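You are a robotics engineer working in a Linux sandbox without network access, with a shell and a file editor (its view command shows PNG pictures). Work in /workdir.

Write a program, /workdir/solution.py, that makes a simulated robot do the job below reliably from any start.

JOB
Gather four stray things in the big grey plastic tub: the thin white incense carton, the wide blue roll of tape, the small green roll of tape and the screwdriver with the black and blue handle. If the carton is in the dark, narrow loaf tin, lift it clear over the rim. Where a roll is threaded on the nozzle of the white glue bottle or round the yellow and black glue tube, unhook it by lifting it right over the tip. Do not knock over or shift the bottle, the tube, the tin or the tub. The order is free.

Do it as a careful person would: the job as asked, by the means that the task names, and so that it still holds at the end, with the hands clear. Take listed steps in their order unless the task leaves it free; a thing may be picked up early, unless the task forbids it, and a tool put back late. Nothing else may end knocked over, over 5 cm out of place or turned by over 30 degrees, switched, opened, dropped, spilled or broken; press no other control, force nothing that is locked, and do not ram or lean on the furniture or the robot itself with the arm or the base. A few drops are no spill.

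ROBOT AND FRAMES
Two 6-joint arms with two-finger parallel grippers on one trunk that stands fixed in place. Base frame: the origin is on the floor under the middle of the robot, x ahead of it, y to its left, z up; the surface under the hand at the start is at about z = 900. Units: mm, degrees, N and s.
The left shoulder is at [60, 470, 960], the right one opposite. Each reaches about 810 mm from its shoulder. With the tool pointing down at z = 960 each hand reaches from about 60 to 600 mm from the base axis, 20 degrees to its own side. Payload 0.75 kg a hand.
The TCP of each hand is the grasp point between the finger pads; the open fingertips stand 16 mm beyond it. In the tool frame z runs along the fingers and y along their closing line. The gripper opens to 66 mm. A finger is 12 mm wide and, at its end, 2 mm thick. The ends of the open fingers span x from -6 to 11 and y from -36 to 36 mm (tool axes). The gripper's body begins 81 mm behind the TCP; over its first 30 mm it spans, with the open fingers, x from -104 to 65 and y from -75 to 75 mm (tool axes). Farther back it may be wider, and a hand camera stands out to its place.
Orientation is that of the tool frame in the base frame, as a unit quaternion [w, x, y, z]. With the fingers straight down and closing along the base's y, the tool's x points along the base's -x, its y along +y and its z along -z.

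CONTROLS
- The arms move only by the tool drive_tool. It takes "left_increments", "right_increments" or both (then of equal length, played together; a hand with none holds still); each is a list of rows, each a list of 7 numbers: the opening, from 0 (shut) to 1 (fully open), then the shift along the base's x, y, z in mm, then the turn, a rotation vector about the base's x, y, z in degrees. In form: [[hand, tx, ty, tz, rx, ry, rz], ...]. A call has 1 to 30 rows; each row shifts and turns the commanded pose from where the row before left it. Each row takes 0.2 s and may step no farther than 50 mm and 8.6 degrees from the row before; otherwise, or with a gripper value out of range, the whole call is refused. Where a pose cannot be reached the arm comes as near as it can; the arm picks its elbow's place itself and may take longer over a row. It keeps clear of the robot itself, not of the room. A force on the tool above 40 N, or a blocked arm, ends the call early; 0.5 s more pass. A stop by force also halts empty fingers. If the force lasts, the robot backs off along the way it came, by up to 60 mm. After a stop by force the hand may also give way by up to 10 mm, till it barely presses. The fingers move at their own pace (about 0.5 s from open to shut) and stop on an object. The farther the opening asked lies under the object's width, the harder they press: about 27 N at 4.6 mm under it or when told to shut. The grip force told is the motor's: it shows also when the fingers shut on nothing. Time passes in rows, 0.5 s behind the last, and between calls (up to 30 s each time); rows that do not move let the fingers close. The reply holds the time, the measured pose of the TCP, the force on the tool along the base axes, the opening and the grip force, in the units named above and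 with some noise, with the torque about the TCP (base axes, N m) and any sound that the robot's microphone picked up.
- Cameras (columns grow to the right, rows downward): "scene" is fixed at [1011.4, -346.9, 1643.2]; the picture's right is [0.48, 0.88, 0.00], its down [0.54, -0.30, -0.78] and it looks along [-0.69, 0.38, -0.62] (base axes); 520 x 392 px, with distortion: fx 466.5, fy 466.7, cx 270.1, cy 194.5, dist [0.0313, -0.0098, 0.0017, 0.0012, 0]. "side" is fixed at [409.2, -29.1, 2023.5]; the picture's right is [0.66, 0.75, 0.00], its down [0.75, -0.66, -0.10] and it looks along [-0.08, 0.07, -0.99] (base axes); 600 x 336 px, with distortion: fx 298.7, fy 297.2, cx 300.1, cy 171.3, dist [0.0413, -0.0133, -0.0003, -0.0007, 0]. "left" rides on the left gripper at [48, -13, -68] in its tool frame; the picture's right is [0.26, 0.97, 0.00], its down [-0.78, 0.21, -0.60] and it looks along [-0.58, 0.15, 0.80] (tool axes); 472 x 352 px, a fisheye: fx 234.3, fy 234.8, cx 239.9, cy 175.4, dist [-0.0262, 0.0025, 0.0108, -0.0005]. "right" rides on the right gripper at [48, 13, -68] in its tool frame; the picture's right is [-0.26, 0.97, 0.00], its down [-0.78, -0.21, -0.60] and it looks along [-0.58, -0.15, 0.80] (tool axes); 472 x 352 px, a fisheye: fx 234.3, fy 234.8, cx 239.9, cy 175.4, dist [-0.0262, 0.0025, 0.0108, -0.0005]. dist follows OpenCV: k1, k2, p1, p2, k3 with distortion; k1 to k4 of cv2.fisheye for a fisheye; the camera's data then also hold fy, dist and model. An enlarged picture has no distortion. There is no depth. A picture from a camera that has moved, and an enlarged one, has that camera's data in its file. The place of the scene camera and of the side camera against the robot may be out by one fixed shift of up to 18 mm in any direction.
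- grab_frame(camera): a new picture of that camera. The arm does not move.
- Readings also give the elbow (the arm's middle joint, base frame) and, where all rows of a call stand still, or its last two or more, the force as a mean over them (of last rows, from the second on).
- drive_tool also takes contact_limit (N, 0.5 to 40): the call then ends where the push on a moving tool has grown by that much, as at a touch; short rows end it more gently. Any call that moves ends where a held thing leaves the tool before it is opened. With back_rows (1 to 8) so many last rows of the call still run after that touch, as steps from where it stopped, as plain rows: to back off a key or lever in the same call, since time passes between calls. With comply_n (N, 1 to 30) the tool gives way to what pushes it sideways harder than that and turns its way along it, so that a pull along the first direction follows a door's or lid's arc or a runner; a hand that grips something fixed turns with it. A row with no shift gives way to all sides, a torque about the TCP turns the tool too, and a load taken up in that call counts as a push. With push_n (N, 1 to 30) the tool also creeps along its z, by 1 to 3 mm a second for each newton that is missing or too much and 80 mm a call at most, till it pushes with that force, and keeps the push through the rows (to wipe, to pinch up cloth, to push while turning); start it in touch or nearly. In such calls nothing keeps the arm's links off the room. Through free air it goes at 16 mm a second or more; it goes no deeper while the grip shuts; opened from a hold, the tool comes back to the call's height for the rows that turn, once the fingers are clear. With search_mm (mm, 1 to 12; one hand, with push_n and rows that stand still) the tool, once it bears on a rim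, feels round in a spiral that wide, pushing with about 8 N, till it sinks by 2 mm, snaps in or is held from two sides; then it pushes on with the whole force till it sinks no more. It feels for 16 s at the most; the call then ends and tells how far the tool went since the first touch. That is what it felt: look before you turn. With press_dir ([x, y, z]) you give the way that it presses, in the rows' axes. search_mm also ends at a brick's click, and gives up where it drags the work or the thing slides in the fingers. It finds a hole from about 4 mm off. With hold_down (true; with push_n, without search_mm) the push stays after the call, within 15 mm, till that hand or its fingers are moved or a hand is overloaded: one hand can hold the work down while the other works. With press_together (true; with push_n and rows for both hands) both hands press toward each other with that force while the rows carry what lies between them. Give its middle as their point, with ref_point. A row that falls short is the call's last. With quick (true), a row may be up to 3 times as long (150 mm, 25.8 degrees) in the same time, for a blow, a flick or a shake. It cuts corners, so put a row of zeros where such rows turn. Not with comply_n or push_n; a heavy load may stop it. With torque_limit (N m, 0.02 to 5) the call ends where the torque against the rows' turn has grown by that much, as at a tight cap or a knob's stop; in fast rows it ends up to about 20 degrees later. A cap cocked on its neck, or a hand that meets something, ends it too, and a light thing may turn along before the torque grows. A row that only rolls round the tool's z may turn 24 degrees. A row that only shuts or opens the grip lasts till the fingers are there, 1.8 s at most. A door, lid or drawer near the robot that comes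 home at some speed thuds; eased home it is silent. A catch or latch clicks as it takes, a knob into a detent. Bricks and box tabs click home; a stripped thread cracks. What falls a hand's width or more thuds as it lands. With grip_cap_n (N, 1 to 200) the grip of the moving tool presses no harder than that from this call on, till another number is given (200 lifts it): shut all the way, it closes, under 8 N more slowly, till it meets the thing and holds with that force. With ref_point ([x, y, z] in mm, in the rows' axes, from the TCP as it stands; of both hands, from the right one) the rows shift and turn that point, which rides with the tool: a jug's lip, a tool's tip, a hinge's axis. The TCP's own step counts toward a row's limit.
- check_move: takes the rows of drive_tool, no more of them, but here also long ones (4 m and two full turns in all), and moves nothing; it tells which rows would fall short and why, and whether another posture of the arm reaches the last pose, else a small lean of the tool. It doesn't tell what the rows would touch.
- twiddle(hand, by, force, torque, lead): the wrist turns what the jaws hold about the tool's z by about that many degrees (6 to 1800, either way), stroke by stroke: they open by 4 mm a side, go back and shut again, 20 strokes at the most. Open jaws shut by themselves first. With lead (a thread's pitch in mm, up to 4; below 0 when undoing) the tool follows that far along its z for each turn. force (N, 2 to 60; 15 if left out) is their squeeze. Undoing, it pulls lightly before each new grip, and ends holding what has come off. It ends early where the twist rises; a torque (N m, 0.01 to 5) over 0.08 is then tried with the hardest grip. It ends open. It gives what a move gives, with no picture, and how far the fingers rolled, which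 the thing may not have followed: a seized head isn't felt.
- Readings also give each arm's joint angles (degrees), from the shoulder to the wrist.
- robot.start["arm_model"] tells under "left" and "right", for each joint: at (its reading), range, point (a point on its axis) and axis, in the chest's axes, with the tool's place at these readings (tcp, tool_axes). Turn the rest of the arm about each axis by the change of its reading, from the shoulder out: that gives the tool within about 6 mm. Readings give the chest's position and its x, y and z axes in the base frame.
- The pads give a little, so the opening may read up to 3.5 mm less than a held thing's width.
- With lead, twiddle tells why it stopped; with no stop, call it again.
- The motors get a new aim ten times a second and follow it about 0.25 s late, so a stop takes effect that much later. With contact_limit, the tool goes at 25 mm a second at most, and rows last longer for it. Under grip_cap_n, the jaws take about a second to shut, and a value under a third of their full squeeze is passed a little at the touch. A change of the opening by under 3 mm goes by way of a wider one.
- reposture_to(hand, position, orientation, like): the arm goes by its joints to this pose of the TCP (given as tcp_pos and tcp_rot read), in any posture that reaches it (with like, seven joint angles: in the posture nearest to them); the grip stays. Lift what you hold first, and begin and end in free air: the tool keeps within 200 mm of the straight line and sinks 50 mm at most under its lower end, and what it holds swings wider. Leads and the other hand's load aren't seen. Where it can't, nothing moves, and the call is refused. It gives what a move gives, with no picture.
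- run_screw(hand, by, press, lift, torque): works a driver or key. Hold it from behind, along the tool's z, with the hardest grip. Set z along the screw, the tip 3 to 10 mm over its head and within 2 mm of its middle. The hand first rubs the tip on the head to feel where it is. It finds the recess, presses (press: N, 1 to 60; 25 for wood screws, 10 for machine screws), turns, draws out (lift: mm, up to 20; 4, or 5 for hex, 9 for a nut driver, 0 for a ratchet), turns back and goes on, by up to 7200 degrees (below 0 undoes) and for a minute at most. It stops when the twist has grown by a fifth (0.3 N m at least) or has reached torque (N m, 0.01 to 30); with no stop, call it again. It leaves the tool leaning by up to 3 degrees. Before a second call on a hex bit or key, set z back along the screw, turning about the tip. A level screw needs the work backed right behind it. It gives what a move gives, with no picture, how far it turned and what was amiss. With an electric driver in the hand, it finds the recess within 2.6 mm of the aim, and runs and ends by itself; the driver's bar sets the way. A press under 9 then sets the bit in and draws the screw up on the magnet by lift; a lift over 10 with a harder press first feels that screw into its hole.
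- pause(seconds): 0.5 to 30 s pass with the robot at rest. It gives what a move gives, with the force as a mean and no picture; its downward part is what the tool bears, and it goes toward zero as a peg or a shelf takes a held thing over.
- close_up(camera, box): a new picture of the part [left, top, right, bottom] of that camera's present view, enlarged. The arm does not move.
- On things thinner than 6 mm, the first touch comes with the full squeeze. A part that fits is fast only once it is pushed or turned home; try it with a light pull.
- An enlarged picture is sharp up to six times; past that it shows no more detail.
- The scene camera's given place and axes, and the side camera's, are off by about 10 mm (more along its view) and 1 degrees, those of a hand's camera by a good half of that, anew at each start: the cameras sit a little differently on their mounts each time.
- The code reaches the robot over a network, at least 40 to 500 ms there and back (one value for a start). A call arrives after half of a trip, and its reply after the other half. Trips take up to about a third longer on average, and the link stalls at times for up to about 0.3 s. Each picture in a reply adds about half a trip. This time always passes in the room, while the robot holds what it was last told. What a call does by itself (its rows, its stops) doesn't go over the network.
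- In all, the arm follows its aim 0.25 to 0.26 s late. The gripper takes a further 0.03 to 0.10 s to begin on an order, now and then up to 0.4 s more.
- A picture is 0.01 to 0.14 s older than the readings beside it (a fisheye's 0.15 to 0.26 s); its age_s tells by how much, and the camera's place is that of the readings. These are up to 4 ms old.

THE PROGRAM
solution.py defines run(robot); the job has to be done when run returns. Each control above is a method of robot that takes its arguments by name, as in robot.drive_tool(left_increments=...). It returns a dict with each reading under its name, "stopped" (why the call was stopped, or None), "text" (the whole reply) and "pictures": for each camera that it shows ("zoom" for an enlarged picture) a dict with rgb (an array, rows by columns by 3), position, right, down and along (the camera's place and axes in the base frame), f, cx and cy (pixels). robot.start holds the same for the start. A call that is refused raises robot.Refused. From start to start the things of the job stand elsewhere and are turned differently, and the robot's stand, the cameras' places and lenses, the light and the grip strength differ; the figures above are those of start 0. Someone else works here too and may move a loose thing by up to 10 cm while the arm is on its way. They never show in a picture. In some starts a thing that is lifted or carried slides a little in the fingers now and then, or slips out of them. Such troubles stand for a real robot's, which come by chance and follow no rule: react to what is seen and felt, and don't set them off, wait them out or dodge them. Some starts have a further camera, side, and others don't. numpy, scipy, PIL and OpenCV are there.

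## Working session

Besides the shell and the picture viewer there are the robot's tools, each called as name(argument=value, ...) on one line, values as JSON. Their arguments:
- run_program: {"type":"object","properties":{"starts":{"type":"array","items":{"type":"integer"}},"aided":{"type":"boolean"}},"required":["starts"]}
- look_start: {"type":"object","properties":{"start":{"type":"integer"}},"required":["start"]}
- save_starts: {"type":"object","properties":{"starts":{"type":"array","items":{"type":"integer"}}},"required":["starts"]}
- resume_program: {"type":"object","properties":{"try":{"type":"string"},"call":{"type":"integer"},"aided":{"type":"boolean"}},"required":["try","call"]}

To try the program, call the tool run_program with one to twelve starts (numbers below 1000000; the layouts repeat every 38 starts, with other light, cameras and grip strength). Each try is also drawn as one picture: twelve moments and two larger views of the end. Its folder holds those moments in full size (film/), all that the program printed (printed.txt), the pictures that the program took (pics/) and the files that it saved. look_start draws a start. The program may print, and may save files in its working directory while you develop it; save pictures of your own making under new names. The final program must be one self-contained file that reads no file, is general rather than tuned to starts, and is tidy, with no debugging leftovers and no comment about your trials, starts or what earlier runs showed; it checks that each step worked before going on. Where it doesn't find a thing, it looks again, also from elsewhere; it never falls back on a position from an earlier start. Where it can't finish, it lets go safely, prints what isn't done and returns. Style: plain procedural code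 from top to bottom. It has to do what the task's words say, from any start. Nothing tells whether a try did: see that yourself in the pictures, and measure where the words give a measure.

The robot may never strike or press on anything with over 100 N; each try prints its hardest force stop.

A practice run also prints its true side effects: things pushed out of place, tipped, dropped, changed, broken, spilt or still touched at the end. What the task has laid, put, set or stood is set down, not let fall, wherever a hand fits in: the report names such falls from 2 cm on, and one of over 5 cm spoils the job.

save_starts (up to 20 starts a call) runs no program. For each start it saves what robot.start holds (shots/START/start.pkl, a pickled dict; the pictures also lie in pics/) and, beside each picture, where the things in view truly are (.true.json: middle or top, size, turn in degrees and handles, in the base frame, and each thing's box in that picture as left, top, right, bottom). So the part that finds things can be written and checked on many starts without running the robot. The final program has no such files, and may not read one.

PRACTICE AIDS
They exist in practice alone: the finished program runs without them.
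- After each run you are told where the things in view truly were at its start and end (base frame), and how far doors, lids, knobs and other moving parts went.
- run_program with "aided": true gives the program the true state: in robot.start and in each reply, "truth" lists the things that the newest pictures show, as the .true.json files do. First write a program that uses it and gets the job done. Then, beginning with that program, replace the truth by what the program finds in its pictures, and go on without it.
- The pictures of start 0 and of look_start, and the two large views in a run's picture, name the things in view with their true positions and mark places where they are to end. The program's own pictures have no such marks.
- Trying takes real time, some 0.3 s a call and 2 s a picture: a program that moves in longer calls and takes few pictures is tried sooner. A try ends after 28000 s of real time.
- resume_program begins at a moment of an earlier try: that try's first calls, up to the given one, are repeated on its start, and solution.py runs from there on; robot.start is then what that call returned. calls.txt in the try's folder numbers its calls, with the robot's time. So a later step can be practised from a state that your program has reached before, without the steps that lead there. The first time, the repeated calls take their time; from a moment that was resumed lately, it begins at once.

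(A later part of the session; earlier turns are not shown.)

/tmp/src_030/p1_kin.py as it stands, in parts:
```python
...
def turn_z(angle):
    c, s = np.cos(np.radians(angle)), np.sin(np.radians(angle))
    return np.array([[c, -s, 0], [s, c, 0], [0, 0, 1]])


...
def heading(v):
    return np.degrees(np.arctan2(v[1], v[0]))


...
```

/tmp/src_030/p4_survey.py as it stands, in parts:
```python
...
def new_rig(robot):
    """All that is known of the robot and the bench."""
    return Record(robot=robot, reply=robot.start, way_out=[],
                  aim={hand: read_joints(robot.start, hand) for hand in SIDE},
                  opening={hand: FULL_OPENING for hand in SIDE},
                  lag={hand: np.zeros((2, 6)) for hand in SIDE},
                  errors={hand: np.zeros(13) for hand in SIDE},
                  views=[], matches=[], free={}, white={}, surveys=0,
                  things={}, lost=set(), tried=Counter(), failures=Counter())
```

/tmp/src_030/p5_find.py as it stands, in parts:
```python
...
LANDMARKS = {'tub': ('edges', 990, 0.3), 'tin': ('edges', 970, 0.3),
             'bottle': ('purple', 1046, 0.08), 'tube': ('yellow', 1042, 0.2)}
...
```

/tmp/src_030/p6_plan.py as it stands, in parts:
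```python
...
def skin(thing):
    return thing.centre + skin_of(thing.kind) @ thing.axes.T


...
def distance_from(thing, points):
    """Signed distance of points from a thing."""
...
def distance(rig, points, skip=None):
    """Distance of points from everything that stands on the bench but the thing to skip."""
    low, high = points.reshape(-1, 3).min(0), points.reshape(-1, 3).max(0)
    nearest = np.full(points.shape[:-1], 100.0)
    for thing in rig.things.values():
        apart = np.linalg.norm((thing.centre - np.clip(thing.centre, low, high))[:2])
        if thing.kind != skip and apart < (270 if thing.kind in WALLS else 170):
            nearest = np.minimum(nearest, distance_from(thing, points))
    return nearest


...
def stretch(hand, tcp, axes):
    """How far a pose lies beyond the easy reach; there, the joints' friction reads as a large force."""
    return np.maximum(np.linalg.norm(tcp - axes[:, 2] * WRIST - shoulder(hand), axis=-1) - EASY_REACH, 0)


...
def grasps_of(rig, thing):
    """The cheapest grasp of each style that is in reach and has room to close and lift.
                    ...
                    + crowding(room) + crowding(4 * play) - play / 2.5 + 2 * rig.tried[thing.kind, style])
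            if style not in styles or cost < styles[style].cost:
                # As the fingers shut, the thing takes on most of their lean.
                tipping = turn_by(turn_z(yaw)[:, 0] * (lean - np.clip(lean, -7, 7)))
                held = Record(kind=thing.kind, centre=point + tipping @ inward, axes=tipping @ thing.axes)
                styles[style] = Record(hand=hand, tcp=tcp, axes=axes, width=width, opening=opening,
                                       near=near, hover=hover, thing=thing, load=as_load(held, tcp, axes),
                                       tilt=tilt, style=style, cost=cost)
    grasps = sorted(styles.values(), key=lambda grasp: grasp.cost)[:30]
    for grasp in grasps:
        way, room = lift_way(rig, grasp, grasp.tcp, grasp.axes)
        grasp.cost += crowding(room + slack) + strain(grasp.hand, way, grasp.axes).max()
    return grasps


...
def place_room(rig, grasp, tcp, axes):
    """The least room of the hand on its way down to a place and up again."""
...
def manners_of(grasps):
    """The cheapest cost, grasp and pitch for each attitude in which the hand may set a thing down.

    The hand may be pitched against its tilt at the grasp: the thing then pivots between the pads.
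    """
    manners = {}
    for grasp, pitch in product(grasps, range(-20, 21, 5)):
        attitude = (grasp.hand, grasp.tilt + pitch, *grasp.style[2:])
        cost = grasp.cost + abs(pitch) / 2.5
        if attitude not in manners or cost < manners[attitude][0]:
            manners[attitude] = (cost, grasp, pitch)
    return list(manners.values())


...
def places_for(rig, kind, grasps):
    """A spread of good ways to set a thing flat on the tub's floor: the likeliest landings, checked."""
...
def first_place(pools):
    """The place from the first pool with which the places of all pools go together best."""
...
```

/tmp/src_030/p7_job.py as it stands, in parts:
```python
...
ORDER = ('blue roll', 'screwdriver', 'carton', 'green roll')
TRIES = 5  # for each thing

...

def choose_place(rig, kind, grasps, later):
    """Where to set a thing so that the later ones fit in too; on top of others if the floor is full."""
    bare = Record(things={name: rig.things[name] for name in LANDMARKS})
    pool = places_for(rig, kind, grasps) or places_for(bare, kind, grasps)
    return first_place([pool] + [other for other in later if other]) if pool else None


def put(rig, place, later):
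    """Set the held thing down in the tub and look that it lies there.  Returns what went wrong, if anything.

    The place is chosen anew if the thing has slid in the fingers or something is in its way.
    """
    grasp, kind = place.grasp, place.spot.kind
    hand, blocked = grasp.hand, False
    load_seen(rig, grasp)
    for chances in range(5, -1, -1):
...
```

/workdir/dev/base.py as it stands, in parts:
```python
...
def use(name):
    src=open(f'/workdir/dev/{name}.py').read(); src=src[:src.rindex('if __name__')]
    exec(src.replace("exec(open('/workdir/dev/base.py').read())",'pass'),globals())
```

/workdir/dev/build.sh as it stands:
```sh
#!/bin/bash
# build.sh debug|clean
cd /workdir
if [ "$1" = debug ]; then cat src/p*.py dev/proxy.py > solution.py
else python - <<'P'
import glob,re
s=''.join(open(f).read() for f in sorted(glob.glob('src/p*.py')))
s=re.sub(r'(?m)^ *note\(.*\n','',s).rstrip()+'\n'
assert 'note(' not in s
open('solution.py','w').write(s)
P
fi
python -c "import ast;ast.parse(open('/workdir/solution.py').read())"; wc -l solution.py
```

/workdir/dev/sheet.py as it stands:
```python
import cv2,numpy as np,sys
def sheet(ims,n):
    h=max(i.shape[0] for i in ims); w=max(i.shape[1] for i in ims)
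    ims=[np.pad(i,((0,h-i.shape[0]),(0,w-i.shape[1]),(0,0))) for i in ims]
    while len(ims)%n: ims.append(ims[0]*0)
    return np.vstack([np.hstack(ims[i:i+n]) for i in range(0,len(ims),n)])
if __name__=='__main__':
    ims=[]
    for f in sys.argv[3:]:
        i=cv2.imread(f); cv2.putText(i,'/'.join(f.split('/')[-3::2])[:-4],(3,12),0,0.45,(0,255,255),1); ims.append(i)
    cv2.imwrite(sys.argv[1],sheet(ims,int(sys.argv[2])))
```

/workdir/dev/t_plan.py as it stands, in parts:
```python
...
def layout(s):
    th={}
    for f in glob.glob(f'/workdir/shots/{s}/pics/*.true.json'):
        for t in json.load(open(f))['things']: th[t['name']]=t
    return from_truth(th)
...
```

```bash
cd /workdir; cp /tmp/final_030.py solution.py; cut -c1-230 runs/037_start126/notes.txt | head -90
```

```text
 52  73.8 found {'tub': '0.77', 'tin': '0.63', 'bottle': '0.34', 'tube': '0.73', 'blue roll': '0.81', 'screwdriver': '0.97', 'carton': '0.97', 'green roll': '0.78'} set() [array([ 441.1, -357.3,  914. ]), array([636. , 343.8, 917.
 52  73.8 found {'tub': '0.74', 'tin': '0.64', 'bottle': '0.35', 'tube': '0.71', 'blue roll': '0.80', 'screwdriver': '0.99', 'carton': '1.00', 'green roll': '0.77'} set() [array([ 441.1, -357.3,  912.5]), array([636. , 343.8, 916.
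 52  73.8 plan blue roll ('right', 30, -21, -0.0, -2.0, False) [ 436.  -173.   916.5] 7.6
 53 104.9 travel right 0 -3
 55 111.0 look blue roll [-1.2 -1.7  0.6] score 0.69
 57 114.1 look blue roll [-1.   0.4 -0.4] score 0.53
 61 119.4 look blue roll [ 0.3  0.2 -0.2] score 0.62
 62 122.2 at grasp [0. 1. 1.]
 64 123.7 in hand blue roll [1.  1.7 4.8] [-5.3 -1.7 -0. ] score 0.93 18.4
 67 136.1 in hand blue roll [-0.8  0.5  1.9] [ 0.7 -2.5 -0.3] score 0.87 16.9
 67 136.1 travel right 8 -6
 70 148.1 in hand blue roll [-1.1  2.   0.3] [ 4.1 -3.4 -0.3] score 0.89 16.0
 71 150.3   lowered [-1.5  1.9 -0.9]
 72 151.9   lowered [-0.2  1.7  0.6]
 73 153.6   lowered [-0.6 -0.5 -0.6]
 74 155.2   lowered [-0.1 -0.5 -1. ]
 75 156.9   lowered [-0.6 -0.3 -2. ]
 76 159.1   lowered [ 0.1 -0.8 -1.8]
 77 161.5   lowered [-0.3 -0.4  4.5]
 77 161.5 at place [-0.3 -0.4  4.5]
 80 165.9 look blue roll [2.6 1.9 2.2] score 0.93
 81 168.9 travel right 0 -31
 82 173.2 RESULT blue roll None
 82 173.2 plan screwdriver ('left', 45, 7, 0.0, 0.0, False) [517.  -83.  919.5] 4.8
 83 182.7 travel left 0 -33
 85 187.1 look screwdriver [-0.4  0.1 -0.1] score 0.75
 87 190.1 look screwdriver [-1.1 -0.6  1.1] score 0.83
 92 197.0 look screwdriver [ 0.6 -0.1  0.7] score 0.83
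 93 199.8 at grasp [-0.5 -0.6 -0.2]
 95 201.3 in hand screwdriver [0.  0.9 0.1] [ 0.3  2.  -0.2] score 0.94 30.8
 97 208.6 in hand screwdriver [-2.1  0.5 -2.8] [ 0.4 -2.9 -0.2] score 0.70 30.8
 97 208.6 travel left 2 -5
 99 215.3 in hand screwdriver [-0.6 -0.4  0.4] [-0.5  2.8 -0.1] score 0.85 30.6
100 217.3   lowered [-1.6 -0.4 -1.7]
101 219.2   lowered [1.3 0.7 0.9]
102 221.2   lowered [ 0.7 -0.6  2.5]
103 223.3   lowered [ 0.4 -0.5  1.1]
104 225.8   lowered [1.3 0.6 0.1]
105 228.0   lowered [-0.5 -0.7 -0.9]
105 228.0 at place [-0.5 -0.7 -0.9]
108 232.3 look screwdriver [-0.4 -1.1 -0.2] score 0.78
109 235.0 travel left 0 -13
110 240.7 RESULT screwdriver None
110 240.7 plan carton ('left', 15, -7, 0.0, 0.0, False) [472. -92. 911.] 44.5
111 247.6 travel left 0 -28
113 251.8 look carton [-0.1 -0.2  0.5] score 0.88
115 255.1 look carton [-1.   0.2  0.4] score 0.88
120 262.0 look carton [24.  -6.5  3.2] score 0.15
122 266.7 travel left 0 -30
123 271.0 RESULT carton it is not where it was
174 343.6 found {'tub': '0.71', 'tin': '0.62', 'bottle': '0.31', 'tube': '0.63', 'blue roll': '0.88', 'screwdriver': '0.98', 'carton': '1.00', 'green roll': '0.79'} set() [array([ 438.6, -170.5,  917.5]), array([516.9, -84.4, 919.
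174 343.6 plan carton ('left', 10, -7, 1.0, 0.0, False) [481.  -99.5 911. ] 43.8
175 365.1 travel left 0 -33
177 369.5 look carton [ 0.1 -0.1 -0.1] score 0.88
179 372.7 look carton [ 0.1  0.5 -0.2] score 0.86
181 375.3 look carton [ 0.1 -0.3  0. ] score 0.86
182 377.9 at grasp [ 0.3 -0.4  0. ]
184 379.3 in hand carton [-0.3  0.3  2.5] [ 0.2 -2.4  0.4] score 0.89 25.2
187 388.3 in hand carton [1.6 0.9 2.6] [ 0.6 -3.1  0. ] score 0.66 25.0
187 388.3 travel left 2 -4
189 393.5 in hand carton [0.9 0.5 2.3] [-0.  -3.2  0.1] score 0.53 25.0
190 395.9   lowered [-0.6  0.3 -0.2]
191 397.6   lowered [-1.1 -0.3  0.1]
192 399.2   lowered [-1.1 -0.7  1.2]
193 401.0   lowered [ 0.8  0.6 -0.5]
194 402.7   lowered [-0.1  0.6 -0.7]
195 404.9   lowered [-0.1  0.   0.2]
196 407.3   lowered [ 0.4 -1.9 11.1]
196 407.3 at place [ 0.4 -1.9 11.1]
199 412.0 look carton [-1.6 -4.6  0.8] score 0.90
200 414.9 travel left 0 -33
201 420.0 RESULT carton None
201 420.0 plan green roll ('right', 35, 0, 0.0, 0.0, False) [544.  -18.5 913.5] 6.5
202 424.1 travel right 0 -33
204 426.8 look green roll [ 1.3  0.4 -1.3] score 0.64
206 429.8 look green roll [-0.3 -0.3  0.6] score 0.66
211 436.9 look green roll [ 0.7 -0.  -0.4] score 0.66
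212 439.7 at grasp [-0.  -1.1 -0.7]
214 441.1 in hand green roll [-1.   1.3 -0.5] [-0.4 -0.3  0.2] score 0.63 59.6
216 447.1 in hand green roll [-0.5  1.  -1.1] [-0.5  0.   0.1] score 0.98 59.6
216 447.1 travel right 2 -1
218 453.4 in hand green roll [-0.8  1.1 -0.3] [-0.3 -0.8  0.1] score 0.98 59.6
219 455.2   lowered [-0.2  0.1 -2.4]
220 456.9   lowered [-0.3  0.5  1.2]
221 458.6   lowered [0.6 0.3 1.5]
222 460.4   lowered [-1.1  0.9  0.8]
223 462.6   lowered [-0.3  0.  -0.9]
224 464.8   lowered [ 0.1 -0.1  0.9]
224 464.8 at place [ 0.1 -0.1  0.9]
227 468.9 look green roll [-1.1 -0.5  2.2] score 0.84
```

```bash
cd /workdir; cat dev/t_plan.py; cat dev/base.py; nproc; grep -h " plan " runs/02[0-9]_start*/notes.txt runs/01[6-9]_start*/notes.txt 2>/dev/null | awk '{print $4, $NF}' | sort -k2 -n -r | head -20; grep -H " plan " runs/0[12][0-9]_start*/notes.txt | awk '$NF>25' | cut -c1-150 | tail -30
```

```text
exec(open('/workdir/dev/base.py').read())
import json
NAME={'tub':'scrap tub','tin':'loaf tin','carton':'incense box','bottle':'glue bottle','green roll':'insulating tape','tube':'contact glue tube','blue roll':'masking tape','screwdriver':'bit screwdriver'}
def from_truth(T):
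    out={}
    for k,n in NAME.items():
        t=T[n]; c=np.array(t['centre'],float); y=t['yaw']
        y = y if k=='tin' else y-90 if k=='screwdriver' else y+90
        if k=='screwdriver': c=c-turn_z(y)[:,0]*40; c[2]=915.5
        out[k]=Record(kind=k,centre=c,axes=turn_z(y))
    return out
def layout(s):
    th={}
    for f in glob.glob(f'/workdir/shots/{s}/pics/*.true.json'):
        for t in json.load(open(f))['things']: th[t['name']]=t
    return from_truth(th)
if __name__=='__main__':
  tiles=[]
  for s in [int(a) for a in sys.argv[2:]] or range(38):
    rig=Record(things=layout(s),tried=Counter(),failures=Counter()); out=[]; pools=[]; t0=time.time(); T=[]
    K=('blue roll','screwdriver','carton','green roll')
    for kind in K:
        G=grasps_of(rig,rig.things[kind]); T.append(time.time()-t0); pools.append(places_for(rig,kind,G)); T.append(time.time()-t0)
    if not all(pools): print(s,'EMPTY',[len(p) for p in pools]); continue
    C=first_place(pools,True); T.append(time.time()-t0)
    tub=rig.things['tub']; im=np.full((400,400,3),255,np.uint8); P=lambda p:(int(200-(p[1]-tub.centre[1])*1.2),int(200-(p[0]-tub.centre[0])*1.2))
    cv2.rectangle(im,P(tub.centre+[119,142,0]),P(tub.centre-[119,142,0]),(0,0,0))
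    for kind,p,pool,col in zip(K,C,pools,[(255,0,0),(0,0,0),(0,0,255),(0,160,0)]):
        g=p.grasp; lr=lift_way(rig,g,g.tcp,g.axes)[1]
        pr=min(place_room(rig,g,p.tcp,p.axes),distance(rig,skin(p.spot),kind).min())
        out.append('%s %s y%4.0f t%3.0f>%3.0f l%2.0f o%d r%2.0f/%2.0f/%2.0f n%3d'%(kind[:2],g.hand[0],heading(-g.axes[:,0]),g.tilt,np.degrees(np.arcsin(-p.axes[2,0])),g.style[2],g.opening,g.room,lr,pr,len(pool)))
        rig.things[kind]=p.spot
        for x in skin(p.spot): cv2.circle(im,P(x),2,col,-1)
        for b in (HAND_BOXES[0],HAND_BOXES[-1]): cv2.polylines(im,[cv2.convexHull(np.array([P(x) for x in p.tcp+box_skin(b)@p.axes.T]))],True,col)
    cv2.putText(im,str(s),(5,15),0,0.5,(0,0,0)); tiles.append(im)
    print('%2d'%s,' | '.join(out),'%.0fs'%T[-1],np.round(np.diff([0]+T)) if len(sys.argv)<6 else '',flush=True)
  while len(tiles)%4: tiles.append(tiles[0]*0)
  cv2.imwrite(sys.argv[1],np.vstack([np.hstack(tiles[i:i+4]) for i in range(0,len(tiles),4)]))
import sys,pickle,time,glob,os
sys.path.insert(0,'/workdir/dev')
from sheet import sheet
SRC=sorted(glob.glob('/workdir/src/p*.py'))
for f in SRC: exec(compile(open(f).read(),f,'exec'))
np.set_printoptions(precision=2, suppress=True, linewidth=200)
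def load(d):
    f=open(glob.glob(f'/workdir/runs/{d}*')[0]+'/log.pkl' if not d.endswith('.pkl') else d,'rb'); L=[]
    try:
        while True: L.append(pickle.load(f))
    except (EOFError,pickle.UnpicklingError): pass
    return L[0] if isinstance(L[0],list) else L
def log_views(L):
    V=[]; last=L[0][2]
    for n,(name,kw,r) in enumerate(L):
        if isinstance(r,str): continue
        if 'left_tcp_pos' in r: last=r
        if name in('grab_frame','close_up') and kw['camera'] in SIDE:
            v=make_view(list(r['pictures'].values())[0],kw['camera'],last); v.call=n; v.truth=r.get('truth'); V.append(v)
    return V
def log_rig(L,n=32):
    V=log_views(L); rig=new_rig(Record(start=L[0][2]))
    for h in SIDE:
        rig.free[h]=free_pixels([v for v in V[:n] if v.hand==h])
    rig.white={h:white_level([v for v in V[:n] if v.hand==h],rig.free[h]) for h in SIDE}
    for v in V: v.free=rig.free[v.hand]; v.white=rig.white[v.hand]; place_view(v,np.zeros(13))
    for v in V[:n]: add_view(rig,v)
    rig.all=V
    return rig
def truths(L):
    T={}
    for _,_,r in L:
        if not isinstance(r,str):
            for t in r.get('truth') or []: T.setdefault(t['name'],t)
    return T
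def cached(only=None):
    for f in sorted(glob.glob('/workdir/cache/*.pkl'),key=lambda f:int(os.path.basename(f)[:-4])):
        n=int(os.path.basename(f)[:-4])
        if only is None or n in only:
            rig=pickle.load(open(f,'rb')); rig.white={h:white_level([v for v in rig.views if v.hand==h],rig.free[h]) for h in SIDE}
            rig.errors={h:np.append(e,0)[:13] for h,e in rig.errors.items()}; rig.things={}
            for v in rig.all: v.boxes=[]; v.layers={}; v.white=rig.white[v.hand]
            yield n,rig

def use(name):
    src=open(f'/workdir/dev/{name}.py').read(); src=src[:src.rindex('if __name__')]
    exec(src.replace("exec(open('/workdir/dev/base.py').read())",'pass'),globals())
2
blue 27.6
carton 22.8
blue 22.6
blue 22.6
blue 22.6
blue 22.4
screwdriver 20.1
green 19.6
green 19.5
carton 19.3
carton 18.5
blue 17.9
blue 17.3
blue 17.1
blue 17.1
blue 17.1
blue 17.1
green 16.7
green 16.7
carton 16.4
runs/028_start101/notes.txt:111 158.5 plan blue roll ('right', 35, -21, 0.0, -2.0, False) [ 491.5 -132.5  916.5] 27.6
```

```bash
cd /workdir; export OMP_NUM_THREADS=1 OPENBLAS_NUM_THREADS=1; cat > dev/t_chain.py <<'P'
exec(open('/workdir/dev/base.py').read()); use('t_plan')
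for s in [int(a) for a in sys.argv[1:]]:
    rig=Record(things=layout(s),tried=Counter(),failures=Counter()); out=[]; t0=time.time()
    G={k:grasps_of(rig,rig.things[k]) for k in ORDER}
    P={k:places_for(rig,k,G[k]) for k in ORDER}
    first=' '.join('%s %.0f/%.0f/%d'%(k[:2],min(g.cost for g in G[k]),min(p.cost for p in P[k]),len(P[k])) for k in ORDER)
    for i,k in enumerate(ORDER):
        if i: P={j:places_for(rig,j,grasps_of(rig,rig.things[j])) for j in ORDER[i:]}
        if not P[k]: out.append(k[:2]+' EMPTY'); continue
        p=first_place([P[j] for j in ORDER[i:] if P[j]]); g=p.grasp
        pr=min(place_room(rig,g,p.tcp,p.axes),distance(rig,skin(p.spot),k).min())
        out.append('%s %s c%.0f r%.0f s%.0f n%d'%(k[:2],g.hand[0],p.cost,pr,stretch(g.hand,p.tcp,p.axes),len(P[k])))
        rig.things[k]=p.spot
    print(s,rig.things['tub'].centre[:2],first,'||',' | '.join(out),'%.0fs'%(time.time()-t0),flush=True)
P
(timeout 500 python dev/t_chain.py 12 $(seq 0 11) $(seq 13 18) > /tmp/ch1.txt 2>&1 &  timeout 500 python dev/t_chain.py $(seq 19 37) > /tmp/ch2.txt 2>&1; wait); cat /tmp/ch1.txt /tmp/ch2.txt
```

```text
12 [ 480. -100.] bl 3/3/70 sc -3/-2/52 ca -2/13/39 gr 6/6/130 || bl r c3 r14 s0 n70 | sc l c11 r8 s17 n11 | ca l c32 r3 s17 n4 | gr r c7 r16 s0 n23 30s
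0 [ 380. -100.] bl 3/3/70 sc -4/-3/300 ca 0/3/300 gr 6/6/129 || bl r c3 r14 s1 n70 | sc l c-3 r17 s0 n157 | ca l c10 r9 s12 n42 | gr r c7 r13 s0 n14 35s
1 [380. -50.] bl 5/5/70 sc -4/-4/300 ca -2/-2/300 gr 6/6/129 || bl r c5 r17 s0 n70 | sc l c1 r11 s3 n291 | ca l c-0 r11 s2 n83 | gr r c6 r15 s0 n16 38s
2 [380.   0.] bl 3/3/70 sc -4/-4/300 ca -2/-2/300 gr 6/6/128 || bl r c4 r11 s1 n70 | sc l c-1 r13 s0 n300 | ca l c-2 r14 s0 n133 | gr r c6 r15 s0 n18 41s
3 [380. -50.] bl 5/5/70 sc -4/-4/300 ca -2/-2/300 gr 6/6/128 || bl r c5 r17 s0 n70 | sc l c-1 r14 s0 n291 | ca l c-1 r12 s0 n73 | gr r c13 r7 s0 n13 40s
4 [ 380. -100.] bl 3/3/70 sc -4/-3/300 ca -2/1/300 gr 6/6/129 || bl r c3 r14 s3 n70 | sc l c-3 r17 s0 n157 | ca l c8 r9 s12 n40 | gr r c7 r13 s0 n15 33s
5 [430.   0.] bl 7/7/70 sc -4/-4/300 ca -2/-2/300 gr 6/6/126 || bl r c7 r17 s0 n70 | sc l c0 r10 s0 n300 | ca l c-1 r12 s0 n66 | gr r c6 r12 s0 n18 33s
6 [380.   0.] bl 5/5/70 sc -4/-4/300 ca 7/7/300 gr 6/6/129 || bl r c5 r13 s0 n70 | sc l c-3 r12 s0 n275 | ca l c9 r10 s0 n38 | gr r c6 r15 s0 n23 38s
7 [480.   0.] bl 3/3/68 sc -3/-3/300 ca -2/-2/300 gr 7/7/114 || bl r c4 r12 s0 n68 | sc l c9 r11 s4 n202 | ca l c5 r9 s6 n39 | gr r c9 r10 s2 n15 37s
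8 [380. -50.] bl 4/4/70 sc -4/-4/300 ca -2/-2/300 gr 6/6/128 || bl r c4 r17 s0 n70 | sc l c1 r11 s3 n291 | ca l c-0 r11 s2 n83 | gr r c6 r17 s0 n19 43s
9 [480. -50.] bl 3/3/70 sc -3/-3/172 ca -2/4/231 gr 7/7/127 || bl r c17 r5 s0 n70 | sc l c-1 r11 s0 n92 | ca l c7 r13 s4 n37 | gr r c12 r10 s6 n16 35s
10 [430. -50.] bl 3/3/70 sc -4/-4/300 ca -2/-1/300 gr 6/6/128 || bl r c4 r11 s0 n70 | sc l c-1 r11 s0 n250 | ca l c6 r11 s5 n83 | gr r c7 r12 s0 n14 39s
11 [ 480. -100.] bl 5/5/70 sc -3/-2/52 ca -2/13/58 gr 6/6/129 || bl r c9 r8 s0 n70 | sc l c29 r2 s15 n8 | ca l c39 r2 s16 n1 | gr r c6 r15 s0 n24 34s
19 [430. -50.] bl 3/3/70 sc -4/-4/300 ca -2/-1/300 gr 6/6/129 || bl r c3 r13 s3 n70 | sc l c1 r13 s6 n200 | ca l c1 r10 s2 n72 | gr r c8 r11 s2 n18 36s
20 [430. -50.] bl 5/5/70 sc -4/-4/300 ca -2/-1/300 gr 6/6/128 || bl r c9 r8 s0 n70 | sc l c1 r13 s6 n181 | ca l c0 r12 s7 n67 | gr r c7 r12 s0 n15 35s
21 [ 380. -100.] bl 3/3/70 sc -4/-3/300 ca -2/1/300 gr 6/6/129 || bl r c3 r14 s1 n70 | sc l c-3 r17 s0 n157 | ca l c8 r9 s12 n40 | gr r c7 r13 s0 n14 34s
22 [ 380. -100.] bl 5/5/70 sc -4/-3/300 ca -2/1/300 gr 6/6/129 || bl r c5 r14 s0 n70 | sc l c-3 r12 s0 n157 | ca l c10 r8 s0 n20 | gr r c6 r14 s0 n19 35s
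23 [ 380. -100.] bl 5/5/70 sc -4/-3/300 ca -2/1/300 gr 6/6/128 || bl r c5 r14 s0 n70 | sc l c0 r10 s0 n157 | ca l c8 r9 s12 n48 | gr r c7 r13 s0 n17 36s
24 [430. -50.] bl 5/5/70 sc -4/-4/300 ca -2/-1/300 gr 6/6/127 || bl r c7 r21 s0 n70 | sc l c1 r11 s12 n193 | ca l c2 r11 s2 n43 | gr r c7 r12 s0 n11 33s
25 [480. -50.] bl 3/3/70 sc -3/-3/172 ca -2/5/238 gr 7/7/125 || bl r c9 r8 s2 n70 | sc l c2 r13 s0 n65 | ca l c10 r9 s15 n30 | gr r c10 r9 s0 n17 28s
26 [ 430. -100.] bl 4/4/70 sc -4/-2/114 ca -2/6/184 gr 6/6/129 || bl r c4 r14 s0 n70 | sc l c4 r13 s0 n55 | ca l c8 r11 s13 n29 | gr r c8 r10 s0 n16 31s
27 [480. -50.] bl 3/3/70 sc -3/-3/172 ca -2/4/231 gr 7/7/128 || bl r c7 r8 s0 n70 | sc l c4 r11 s3 n70 | ca l c12 r8 s8 n25 | gr r c7 r12 s0 n13 38s
28 [401.   6.] bl 3/3/70 sc -4/-4/300 ca -0/-0/300 gr 6/6/127 || bl r c6 r12 s4 n70 | sc l c-1 r13 s0 n300 | ca l c-0 r14 s0 n116 | gr r c6 r16 s0 n17 41s
29 [480. -50.] bl 7/7/70 sc -3/-3/172 ca -2/4/231 gr 6/6/126 || bl r c7 r14 s0 n70 | sc l c12 r5 s4 n77 | ca l c8 r15 s7 n50 | gr r c8 r10 s0 n13 35s
30 [ 380. -100.] bl 3/3/70 sc -4/-3/300 ca -2/1/300 gr 6/6/129 || bl r c3 r14 s1 n70 | sc l c-3 r17 s0 n157 | ca l c8 r9 s12 n42 | gr r c7 r12 s0 n14 38s
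31 [430.   0.] bl 5/5/70 sc -4/-4/300 ca -2/-2/300 gr 6/6/126 || bl r c7 r17 s0 n70 | sc l c0 r10 s0 n300 | ca l c-1 r12 s0 n66 | gr r c6 r12 s1 n15 41s
```

```bash
cd /workdir; export OMP_NUM_THREADS=1 OPENBLAS_NUM_THREADS=1; cat > dev/t_chain2.py <<'P'
exec(open('/workdir/dev/base.py').read()); use('t_plan')
var=sys.argv[1]
src=open('/workdir/src/p6_plan.py').read()
if 'g' in var: src=src.replace("key=lambda grasp: grasp.cost)[:30]","key=lambda grasp: grasp.cost)[:90]")
if 'p' in var: src=src.replace("range(-20, 21, 5)","range(-20, 31, 5)")
exec(src)
if 'o' in var: ORDER=('carton','screwdriver','blue roll','green roll')
if 'q' in var: ORDER=('blue roll','carton','screwdriver','green roll')
for s in [int(a) for a in sys.argv[2:]]:
    rig=Record(things=layout(s),tried=Counter(),failures=Counter()); out=[]; t0=time.time()
    G={k:grasps_of(rig,rig.things[k]) for k in ORDER}
    P={k:places_for(rig,k,G[k]) for k in ORDER}
    first=' '.join('%s %.0f/%.0f/%d'%(k[:2],min(g.cost for g in G[k]),min(p.cost for p in P[k]),len(P[k])) for k in ORDER)
    for i,k in enumerate(ORDER):
        if i: P={j:places_for(rig,j,G[j]) for j in ORDER[i:]}
        if not P[k]: out.append(k[:2]+' EMPTY'); continue
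        p=first_place([P[j] for j in ORDER[i:] if P[j]]); g=p.grasp
        pr=min(place_room(rig,g,p.tcp,p.axes),distance(rig,skin(p.spot),k).min())
        out.append('%s %s c%.0f(%.0f) r%.0f s%.0f n%d %s t%.0f'%(k[:2],g.hand[0],p.cost,g.cost,pr,stretch(g.hand,p.tcp,p.axes),len(P[k]),[int(a) for a in g.style[1:]],np.degrees(np.arccos(-p.axes[2,2]))))
        rig.things[k]=p.spot
    print(var,s,first,'||',' | '.join(out),'%.0fs'%(time.time()-t0),flush=True)
P
( (for v in g q; do timeout 130 python dev/t_chain2.py $v 11 12; done) > /tmp/ch1.txt 2>&1 &  (for v in n o gq; do timeout 130 python dev/t_chain2.py $v 11 12; done) > /tmp/ch2.txt 2>&1; wait); cat /tmp/ch1.txt /tmp/ch2.txt; python - <<'P'
exec(open('/workdir/dev/base.py').read()); use('t_plan')
for s in range(38):
    L=layout(s); print(s,L['tub'].centre[:2],L['tin'].centre[:2],end='; ')
P
```

```text
g 11 bl 5/5/70 sc -3/-2/52 ca -2/13/111 gr 6/6/129 || bl r c9(5) r8 s0 n70 [40, 7, 0, 1, 0] t41 | sc l c4(1) r11 s8 n19 [45, 7, 0, 0, 0] t45 | ca l c33(8) r3 s5 n3 [15, -7, 0, 0, 0] t36 | gr r c6(6) r14 s0 n19 [35, 0, 0, 0, 0] t35 43s
g 12 bl 3/3/70 sc -3/-2/52 ca -2/13/80 gr 6/6/130 || bl r c8(7) r14 s7 n70 [30, -21, 0, -2, 0] t31 | sc l c4(1) r11 s8 n22 [45, 7, 0, 0, 0] t45 | ca l c34(9) r3 s5 n4 [15, -7, 0, 0, 0] t36 | gr r c7(7) r13 s0 n18 [35, 0, 0, 0, 0] t35 41s
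q 11 bl 5/5/70 ca -2/13/58 sc -3/-2/52 gr 6/6/129 || bl r c9(5) r8 s0 n70 [40, 7, 0, 1, 0] t41 | ca l c32(2) r5 s20 n16 [20, 0, 0, 0, 0] t40 | sc l c17(-2) r3 s1 n2 [45, 0, 0, 0, 0] t50 | gr r c7(7) r12 s0 n29 [30, 0, 0, 0, 0] t30 27s
q 12 bl 3/3/70 ca -2/13/39 sc -3/-2/52 gr 6/6/130 || bl r c3(3) r14 s0 n70 [40, 7, 0, 1, 0] t41 | ca l c32(2) r3 s17 n12 [20, 0, 0, 0, 0] t40 | sc l c18(-2) r3 s10 n4 [45, 0, 0, 0, 0] t50 | gr r c7(7) r14 s0 n22 [30, 0, 0, 0, 0] t30 27s
n 11 bl 5/5/70 sc -3/-2/52 ca -2/13/58 gr 6/6/129 || bl r c9(5) r8 s0 n70 [40, 7, 0, 1, 0] t41 | sc l c29(0) r2 s15 n8 [40, -7, 0, 0, 0] t50 | ca l c39(7) r2 s16 n1 [10, -7, 0, 0, 0] t31 | gr r c6(6) r15 s0 n24 [15, 0, 0, 0, 0] t15 27s
n 12 bl 3/3/70 sc -3/-2/52 ca -2/13/39 gr 6/6/130 || bl r c3(3) r14 s0 n70 [40, 7, 0, 1, 0] t41 | sc l c11(-2) r8 s17 n11 [45, 0, 0, 0, 0] t50 | ca l c32(2) r3 s17 n4 [20, 0, 0, 0, 0] t40 | gr r c7(7) r16 s0 n23 [35, 0, 0, 0, 0] t35 28s
o 11 ca -2/13/58 sc -3/-2/52 bl 5/5/70 gr 6/6/129 || ca l c30(5) r6 s18 n58 [20, 0, -1, 0, 0] t40 | sc l c18(-2) r2 s0 n8 [45, 0, 0, 0, 0] t45 | bl r c12(5) r6 s0 n3 [40, 7, 0, 1, 0] t41 | gr r c6(6) r15 s0 n22 [15, 0, 0, 0, 0] t15 28s
o 12 ca -2/13/39 sc -3/-2/52 bl 3/3/70 gr 6/6/130 || ca l c17(2) r17 s16 n39 [20, 0, 0, 0, 0] t40 | sc l c27(-2) r2 s19 n3 [45, 0, 0, 0, 0] t45 | bl r c14(3) r5 s0 n2 [40, 7, 0, 1, 0] t41 | gr r c7(7) r14 s0 n20 [20, 0, 0, 0, 0] t20 28s
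gq 11 bl 5/5/70 ca -2/13/111 sc -3/-2/52 gr 6/6/129 || bl r c16(5) r5 s0 n70 [40, 7, 0, 1, 0] t41 | ca l c33(10) r5 s15 n50 [25, 0, 0, 0, 0] t45 | sc l c7(-2) r9 s14 n8 [45, 0, 0, 0, 0] t45 | gr r c8(6) r11 s0 n22 [35, 0, 0, 0, 0] t35 41s
gq 12 bl 3/3/70 ca -2/13/80 sc -3/-2/52 gr 6/6/130 || bl r c14(3) r5 s0 n70 [40, 7, 0, 1, 0] t41 | ca l c33(10) r5 s15 n42 [25, 0, 0, 0, 0] t45 | sc l c7(-2) r9 s14 n8 [45, 0, 0, 0, 0] t45 | gr r c7(7) r12 s0 n21 [35, 0, 0, 0, 0] t35 39s
0 [ 380. -100.] [365. 140.]; 1 [380. -50.] [365. 195.]; 2 [380.   0.] [361. 259.]; 3 [380. -50.] [365. 195.]; 4 [ 380. -100.] [365. 145.]; 5 [430.   0.] [415. 245.]; 6 [380.   0.] [368. 231.]; 7 [480.   0.] [465. 245.]; 8 [380. -50.] [365. 195.]; 9 [480. -50.] [465. 195.]; 10 [430. -50.] [415. 195.]; 11 [ 480. -100.] [445. 150.]; 12 [ 480. -100.] [465. 145.]; 13 [ 430. -100.] [415. 145.]; 14 [430. -50.] [415. 195.]; 15 [430. -50.] [415. 195.]; 16 [ 355. -100.] [365. 145.]; 17 [353. -80.] [365. 195.]; 18 [480.   0.] [448. 250.]; 19 [430. -50.] [415. 195.]; 20 [430. -50.] [415. 195.]; 21 [ 380. -100.] [365. 145.]; 22 [ 380. -100.] [365. 145.]; 23 [ 380. -100.] [365. 145.]; 24 [430. -50.] [415. 195.]; 25 [480. -50.] [445. 198.]; 26 [ 430. -100.] [415. 145.]; 27 [480. -50.] [465. 195.]; 28 [401.   6.] [415. 245.]; 29 [480. -50.] [465. 195.]; 30 [ 380. -100.] [360. 160.]; 31 [430.   0.] [415. 245.]; 32 [430.   0.] [426. 241.]; 33 [430. -50.] [415. 195.]; 34 [ 430. -100.] [410. 149.]; 35 [380. -50.] [379. 192.]; 36 [ 380. -100.] [365. 145.]; 37 [480. -50.] [473. 182.]; 
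```

```bash
cd /workdir; export OMP_NUM_THREADS=1 OPENBLAS_NUM_THREADS=1; python - <<'P'
import re
p='src/p6_plan.py'; s=open(p).read()
old='''    """Distance of points from everything that stands on the bench but the thing to skip."""
'''
new='''    """Distance of points from all that stands on the bench but the thing to skip; loose things may give."""
'''
assert old in s; s=s.replace(old,new)
old='''            nearest = np.minimum(nearest, distance_from(thing, points))
'''
new='''            give = 0 if thing.kind in LANDMARKS else rig.give
            nearest = np.minimum(nearest, distance_from(thing, points) + give)
'''
assert old in s; s=s.replace(old,new); open(p,'w').write(s)
p='src/p4_survey.py'; s=open(p).read()
old="things={}, lost=set(), tried=Counter(), failures=Counter())"
assert old in s; s=s.replace(old,"things={}, give=0, lost=set(), tried=Counter(), failures=Counter())"); open(p,'w').write(s)
p='src/p7_job.py'; s=open(p).read()
a=s.index('def choose_place'); b=s.index('def put(')
print(s[a:b])
s=s[:a]+'''def choose_place(rig, kind, grasps, later):
    """Where to set a thing so that the later ones fit in too.

    If the tub's floor is too full, it may nudge what lies there a little, or at last lie on top of it.
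    """
    for give in (0, 4, 100):
        pool = places_for(Record(things=rig.things, give=give), kind, grasps)
        if pool:
            return first_place([pool] + [other for other in later if other])
    return None


'''+s[b:]
assert 'TRIES = 5' in s; s=s.replace('TRIES = 5','TRIES = 7')
open(p,'w').write(s)
P
cat > dev/t_126.py <<'P'
exec(open('/workdir/dev/base.py').read()); use('t_plan')
for dx,dy,dyaw in ((0,0,0),(2,2,0),(-2,-2,0),(3,3,2)):
    rig=Record(things=layout(12),tried=Counter(),failures=Counter(),give=0)
    rig.things['blue roll']=Record(kind='blue roll',centre=np.array([438,-182,916.5]),axes=np.eye(3))
    rig.things['screwdriver']=Record(kind='screwdriver',centre=np.array([473.+dx,-89+dy,919.5]),axes=turn_z(-49+dyaw))
    G=grasps_of(rig,rig.things['carton']); later=places_for(rig,'green roll',grasps_of(rig,rig.things['green roll']))
    for give in (0,4,8,100):
        pool=places_for(Record(things=rig.things,give=give),'carton',G)
        if not pool: print(give,'empty'); continue
        p=first_place([pool,later]); g=p.grasp
        pr=(place_room(rig,g,p.tcp,p.axes),distance(rig,skin(p.spot),'carton').min())
        print(give,len(pool),p.spot.centre,round(heading(p.spot.axes[:,0])),'c%.0f'%p.cost,np.round(pr,1),g.style,'s%.0f'%stretch(g.hand,p.tcp,p.axes),flush=True)
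P
timeout 300 python dev/t_126.py
```

```text
def choose_place(rig, kind, grasps, later):
    """Where to set a thing so that the later ones fit in too; on top of others if the floor is full."""
    bare = Record(things={name: rig.things[name] for name in LANDMARKS})
    pool = places_for(rig, kind, grasps) or places_for(bare, kind, grasps)
    return first_place([pool] + [other for other in later if other]) if pool else None



0 empty
4 2 [516. -73. 911.] -60 c38 [0.8 9.1] ('left', 20, 0, np.float64(0.0), np.float64(0.0), False) s20
8 4 [507. -73. 911.] -60 c32 [-5.5  2.4] ('left', 20, 0, np.float64(0.0), np.float64(0.0), False) s14
100 39 [489. -82. 911.] -60 c13 [-13.9 -12. ] ('left', 20, 0, np.float64(0.0), np.float64(0.0), False) s9
0 empty
4 empty
8 2 [516. -73. 911.] -60 c38 [-1.9  6.4] ('left', 20, 0, np.float64(0.0), np.float64(0.0), False) s20
100 39 [489. -82. 911.] -60 c13 [-11.3 -13.6] ('left', 20, 0, np.float64(0.0), np.float64(0.0), False) s9
0 2 [516. -73. 911.] -60 c38 [ 2.2 11.9] ('left', 20, 0, np.float64(0.0), np.float64(0.0), False) s20
4 2 [516. -73. 911.] -60 c38 [ 2.2 11.9] ('left', 20, 0, np.float64(0.0), np.float64(0.0), False) s20
8 9 [507. -73. 911.] -60 c32 [-2.9  5.3] ('left', 20, 0, np.float64(0.0), np.float64(0.0), False) s14
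100 39 [489. -82. 911.] -60 c13 [-15.4  -9.8] ('left', 20, 0, np.float64(0.0), np.float64(0.0), False) s9
0 empty
4 empty
8 2 [516. -73. 911.] -60 c38 [-3.   1.8] ('left', 20, 0, np.float64(0.0), np.float64(0.0), False) s20
100 39 [489. -82. 911.] -60 c13 [-10.3 -13.9] ('left', 20, 0, np.float64(0.0), np.float64(0.0), False) s9
```

```bash
cd /workdir; sed -i 's/for give in (0, 4, 100):/for give in (0, 4, 8, 16, 100):/' src/p7_job.py; dev/build.sh clean; diff /tmp/final_030.py solution.py; awk 'length>112' solution.py | wc -l; python -m pyflakes solution.py 2>&1 | head; cp solution.py dev/sol_038.py; cp solution.py /tmp/final_038.py; cp -r src /tmp/src_038; md5sum solution.py
```

```text
1439 solution.py
447c447
<                   things={}, lost=set(), tried=Counter(), failures=Counter())
---
>                   things={}, give=0, lost=set(), tried=Counter(), failures=Counter())
857c857
<     """Distance of points from everything that stands on the bench but the thing to skip."""
---
>     """Distance of points from all that stands on the bench but the thing to skip; loose things may give."""
863c863,864
<             nearest = np.minimum(nearest, distance_from(thing, points))
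---
>             give = 0 if thing.kind in LANDMARKS else rig.give
>             nearest = np.minimum(nearest, distance_from(thing, points) + give)
1142c1143
< TRIES = 5  # for each thing
---
> TRIES = 7  # for each thing
1352,1355c1353,1361
<     """Where to set a thing so that the later ones fit in too; on top of others if the floor is full."""
<     bare = Record(things={name: rig.things[name] for name in LANDMARKS})
<     pool = places_for(rig, kind, grasps) or places_for(bare, kind, grasps)
<     return first_place([pool] + [other for other in later if other]) if pool else None
---
>     """Where to set a thing so that the later ones fit in too.
> 
>     If the tub's floor is too full, it may nudge what lies there a little, or at last lie on top of it.
>     """
>     for give in (0, 4, 8, 16, 100):
>         pool = places_for(Record(things=rig.things, give=give), kind, grasps)
>         if pool:
>             return first_place([pool] + [other for other in later if other])
>     return None
0
python3.13: No module named pyflakes
6cfe45b22b96c35b6610f59bb73e0fea  solution.py
```

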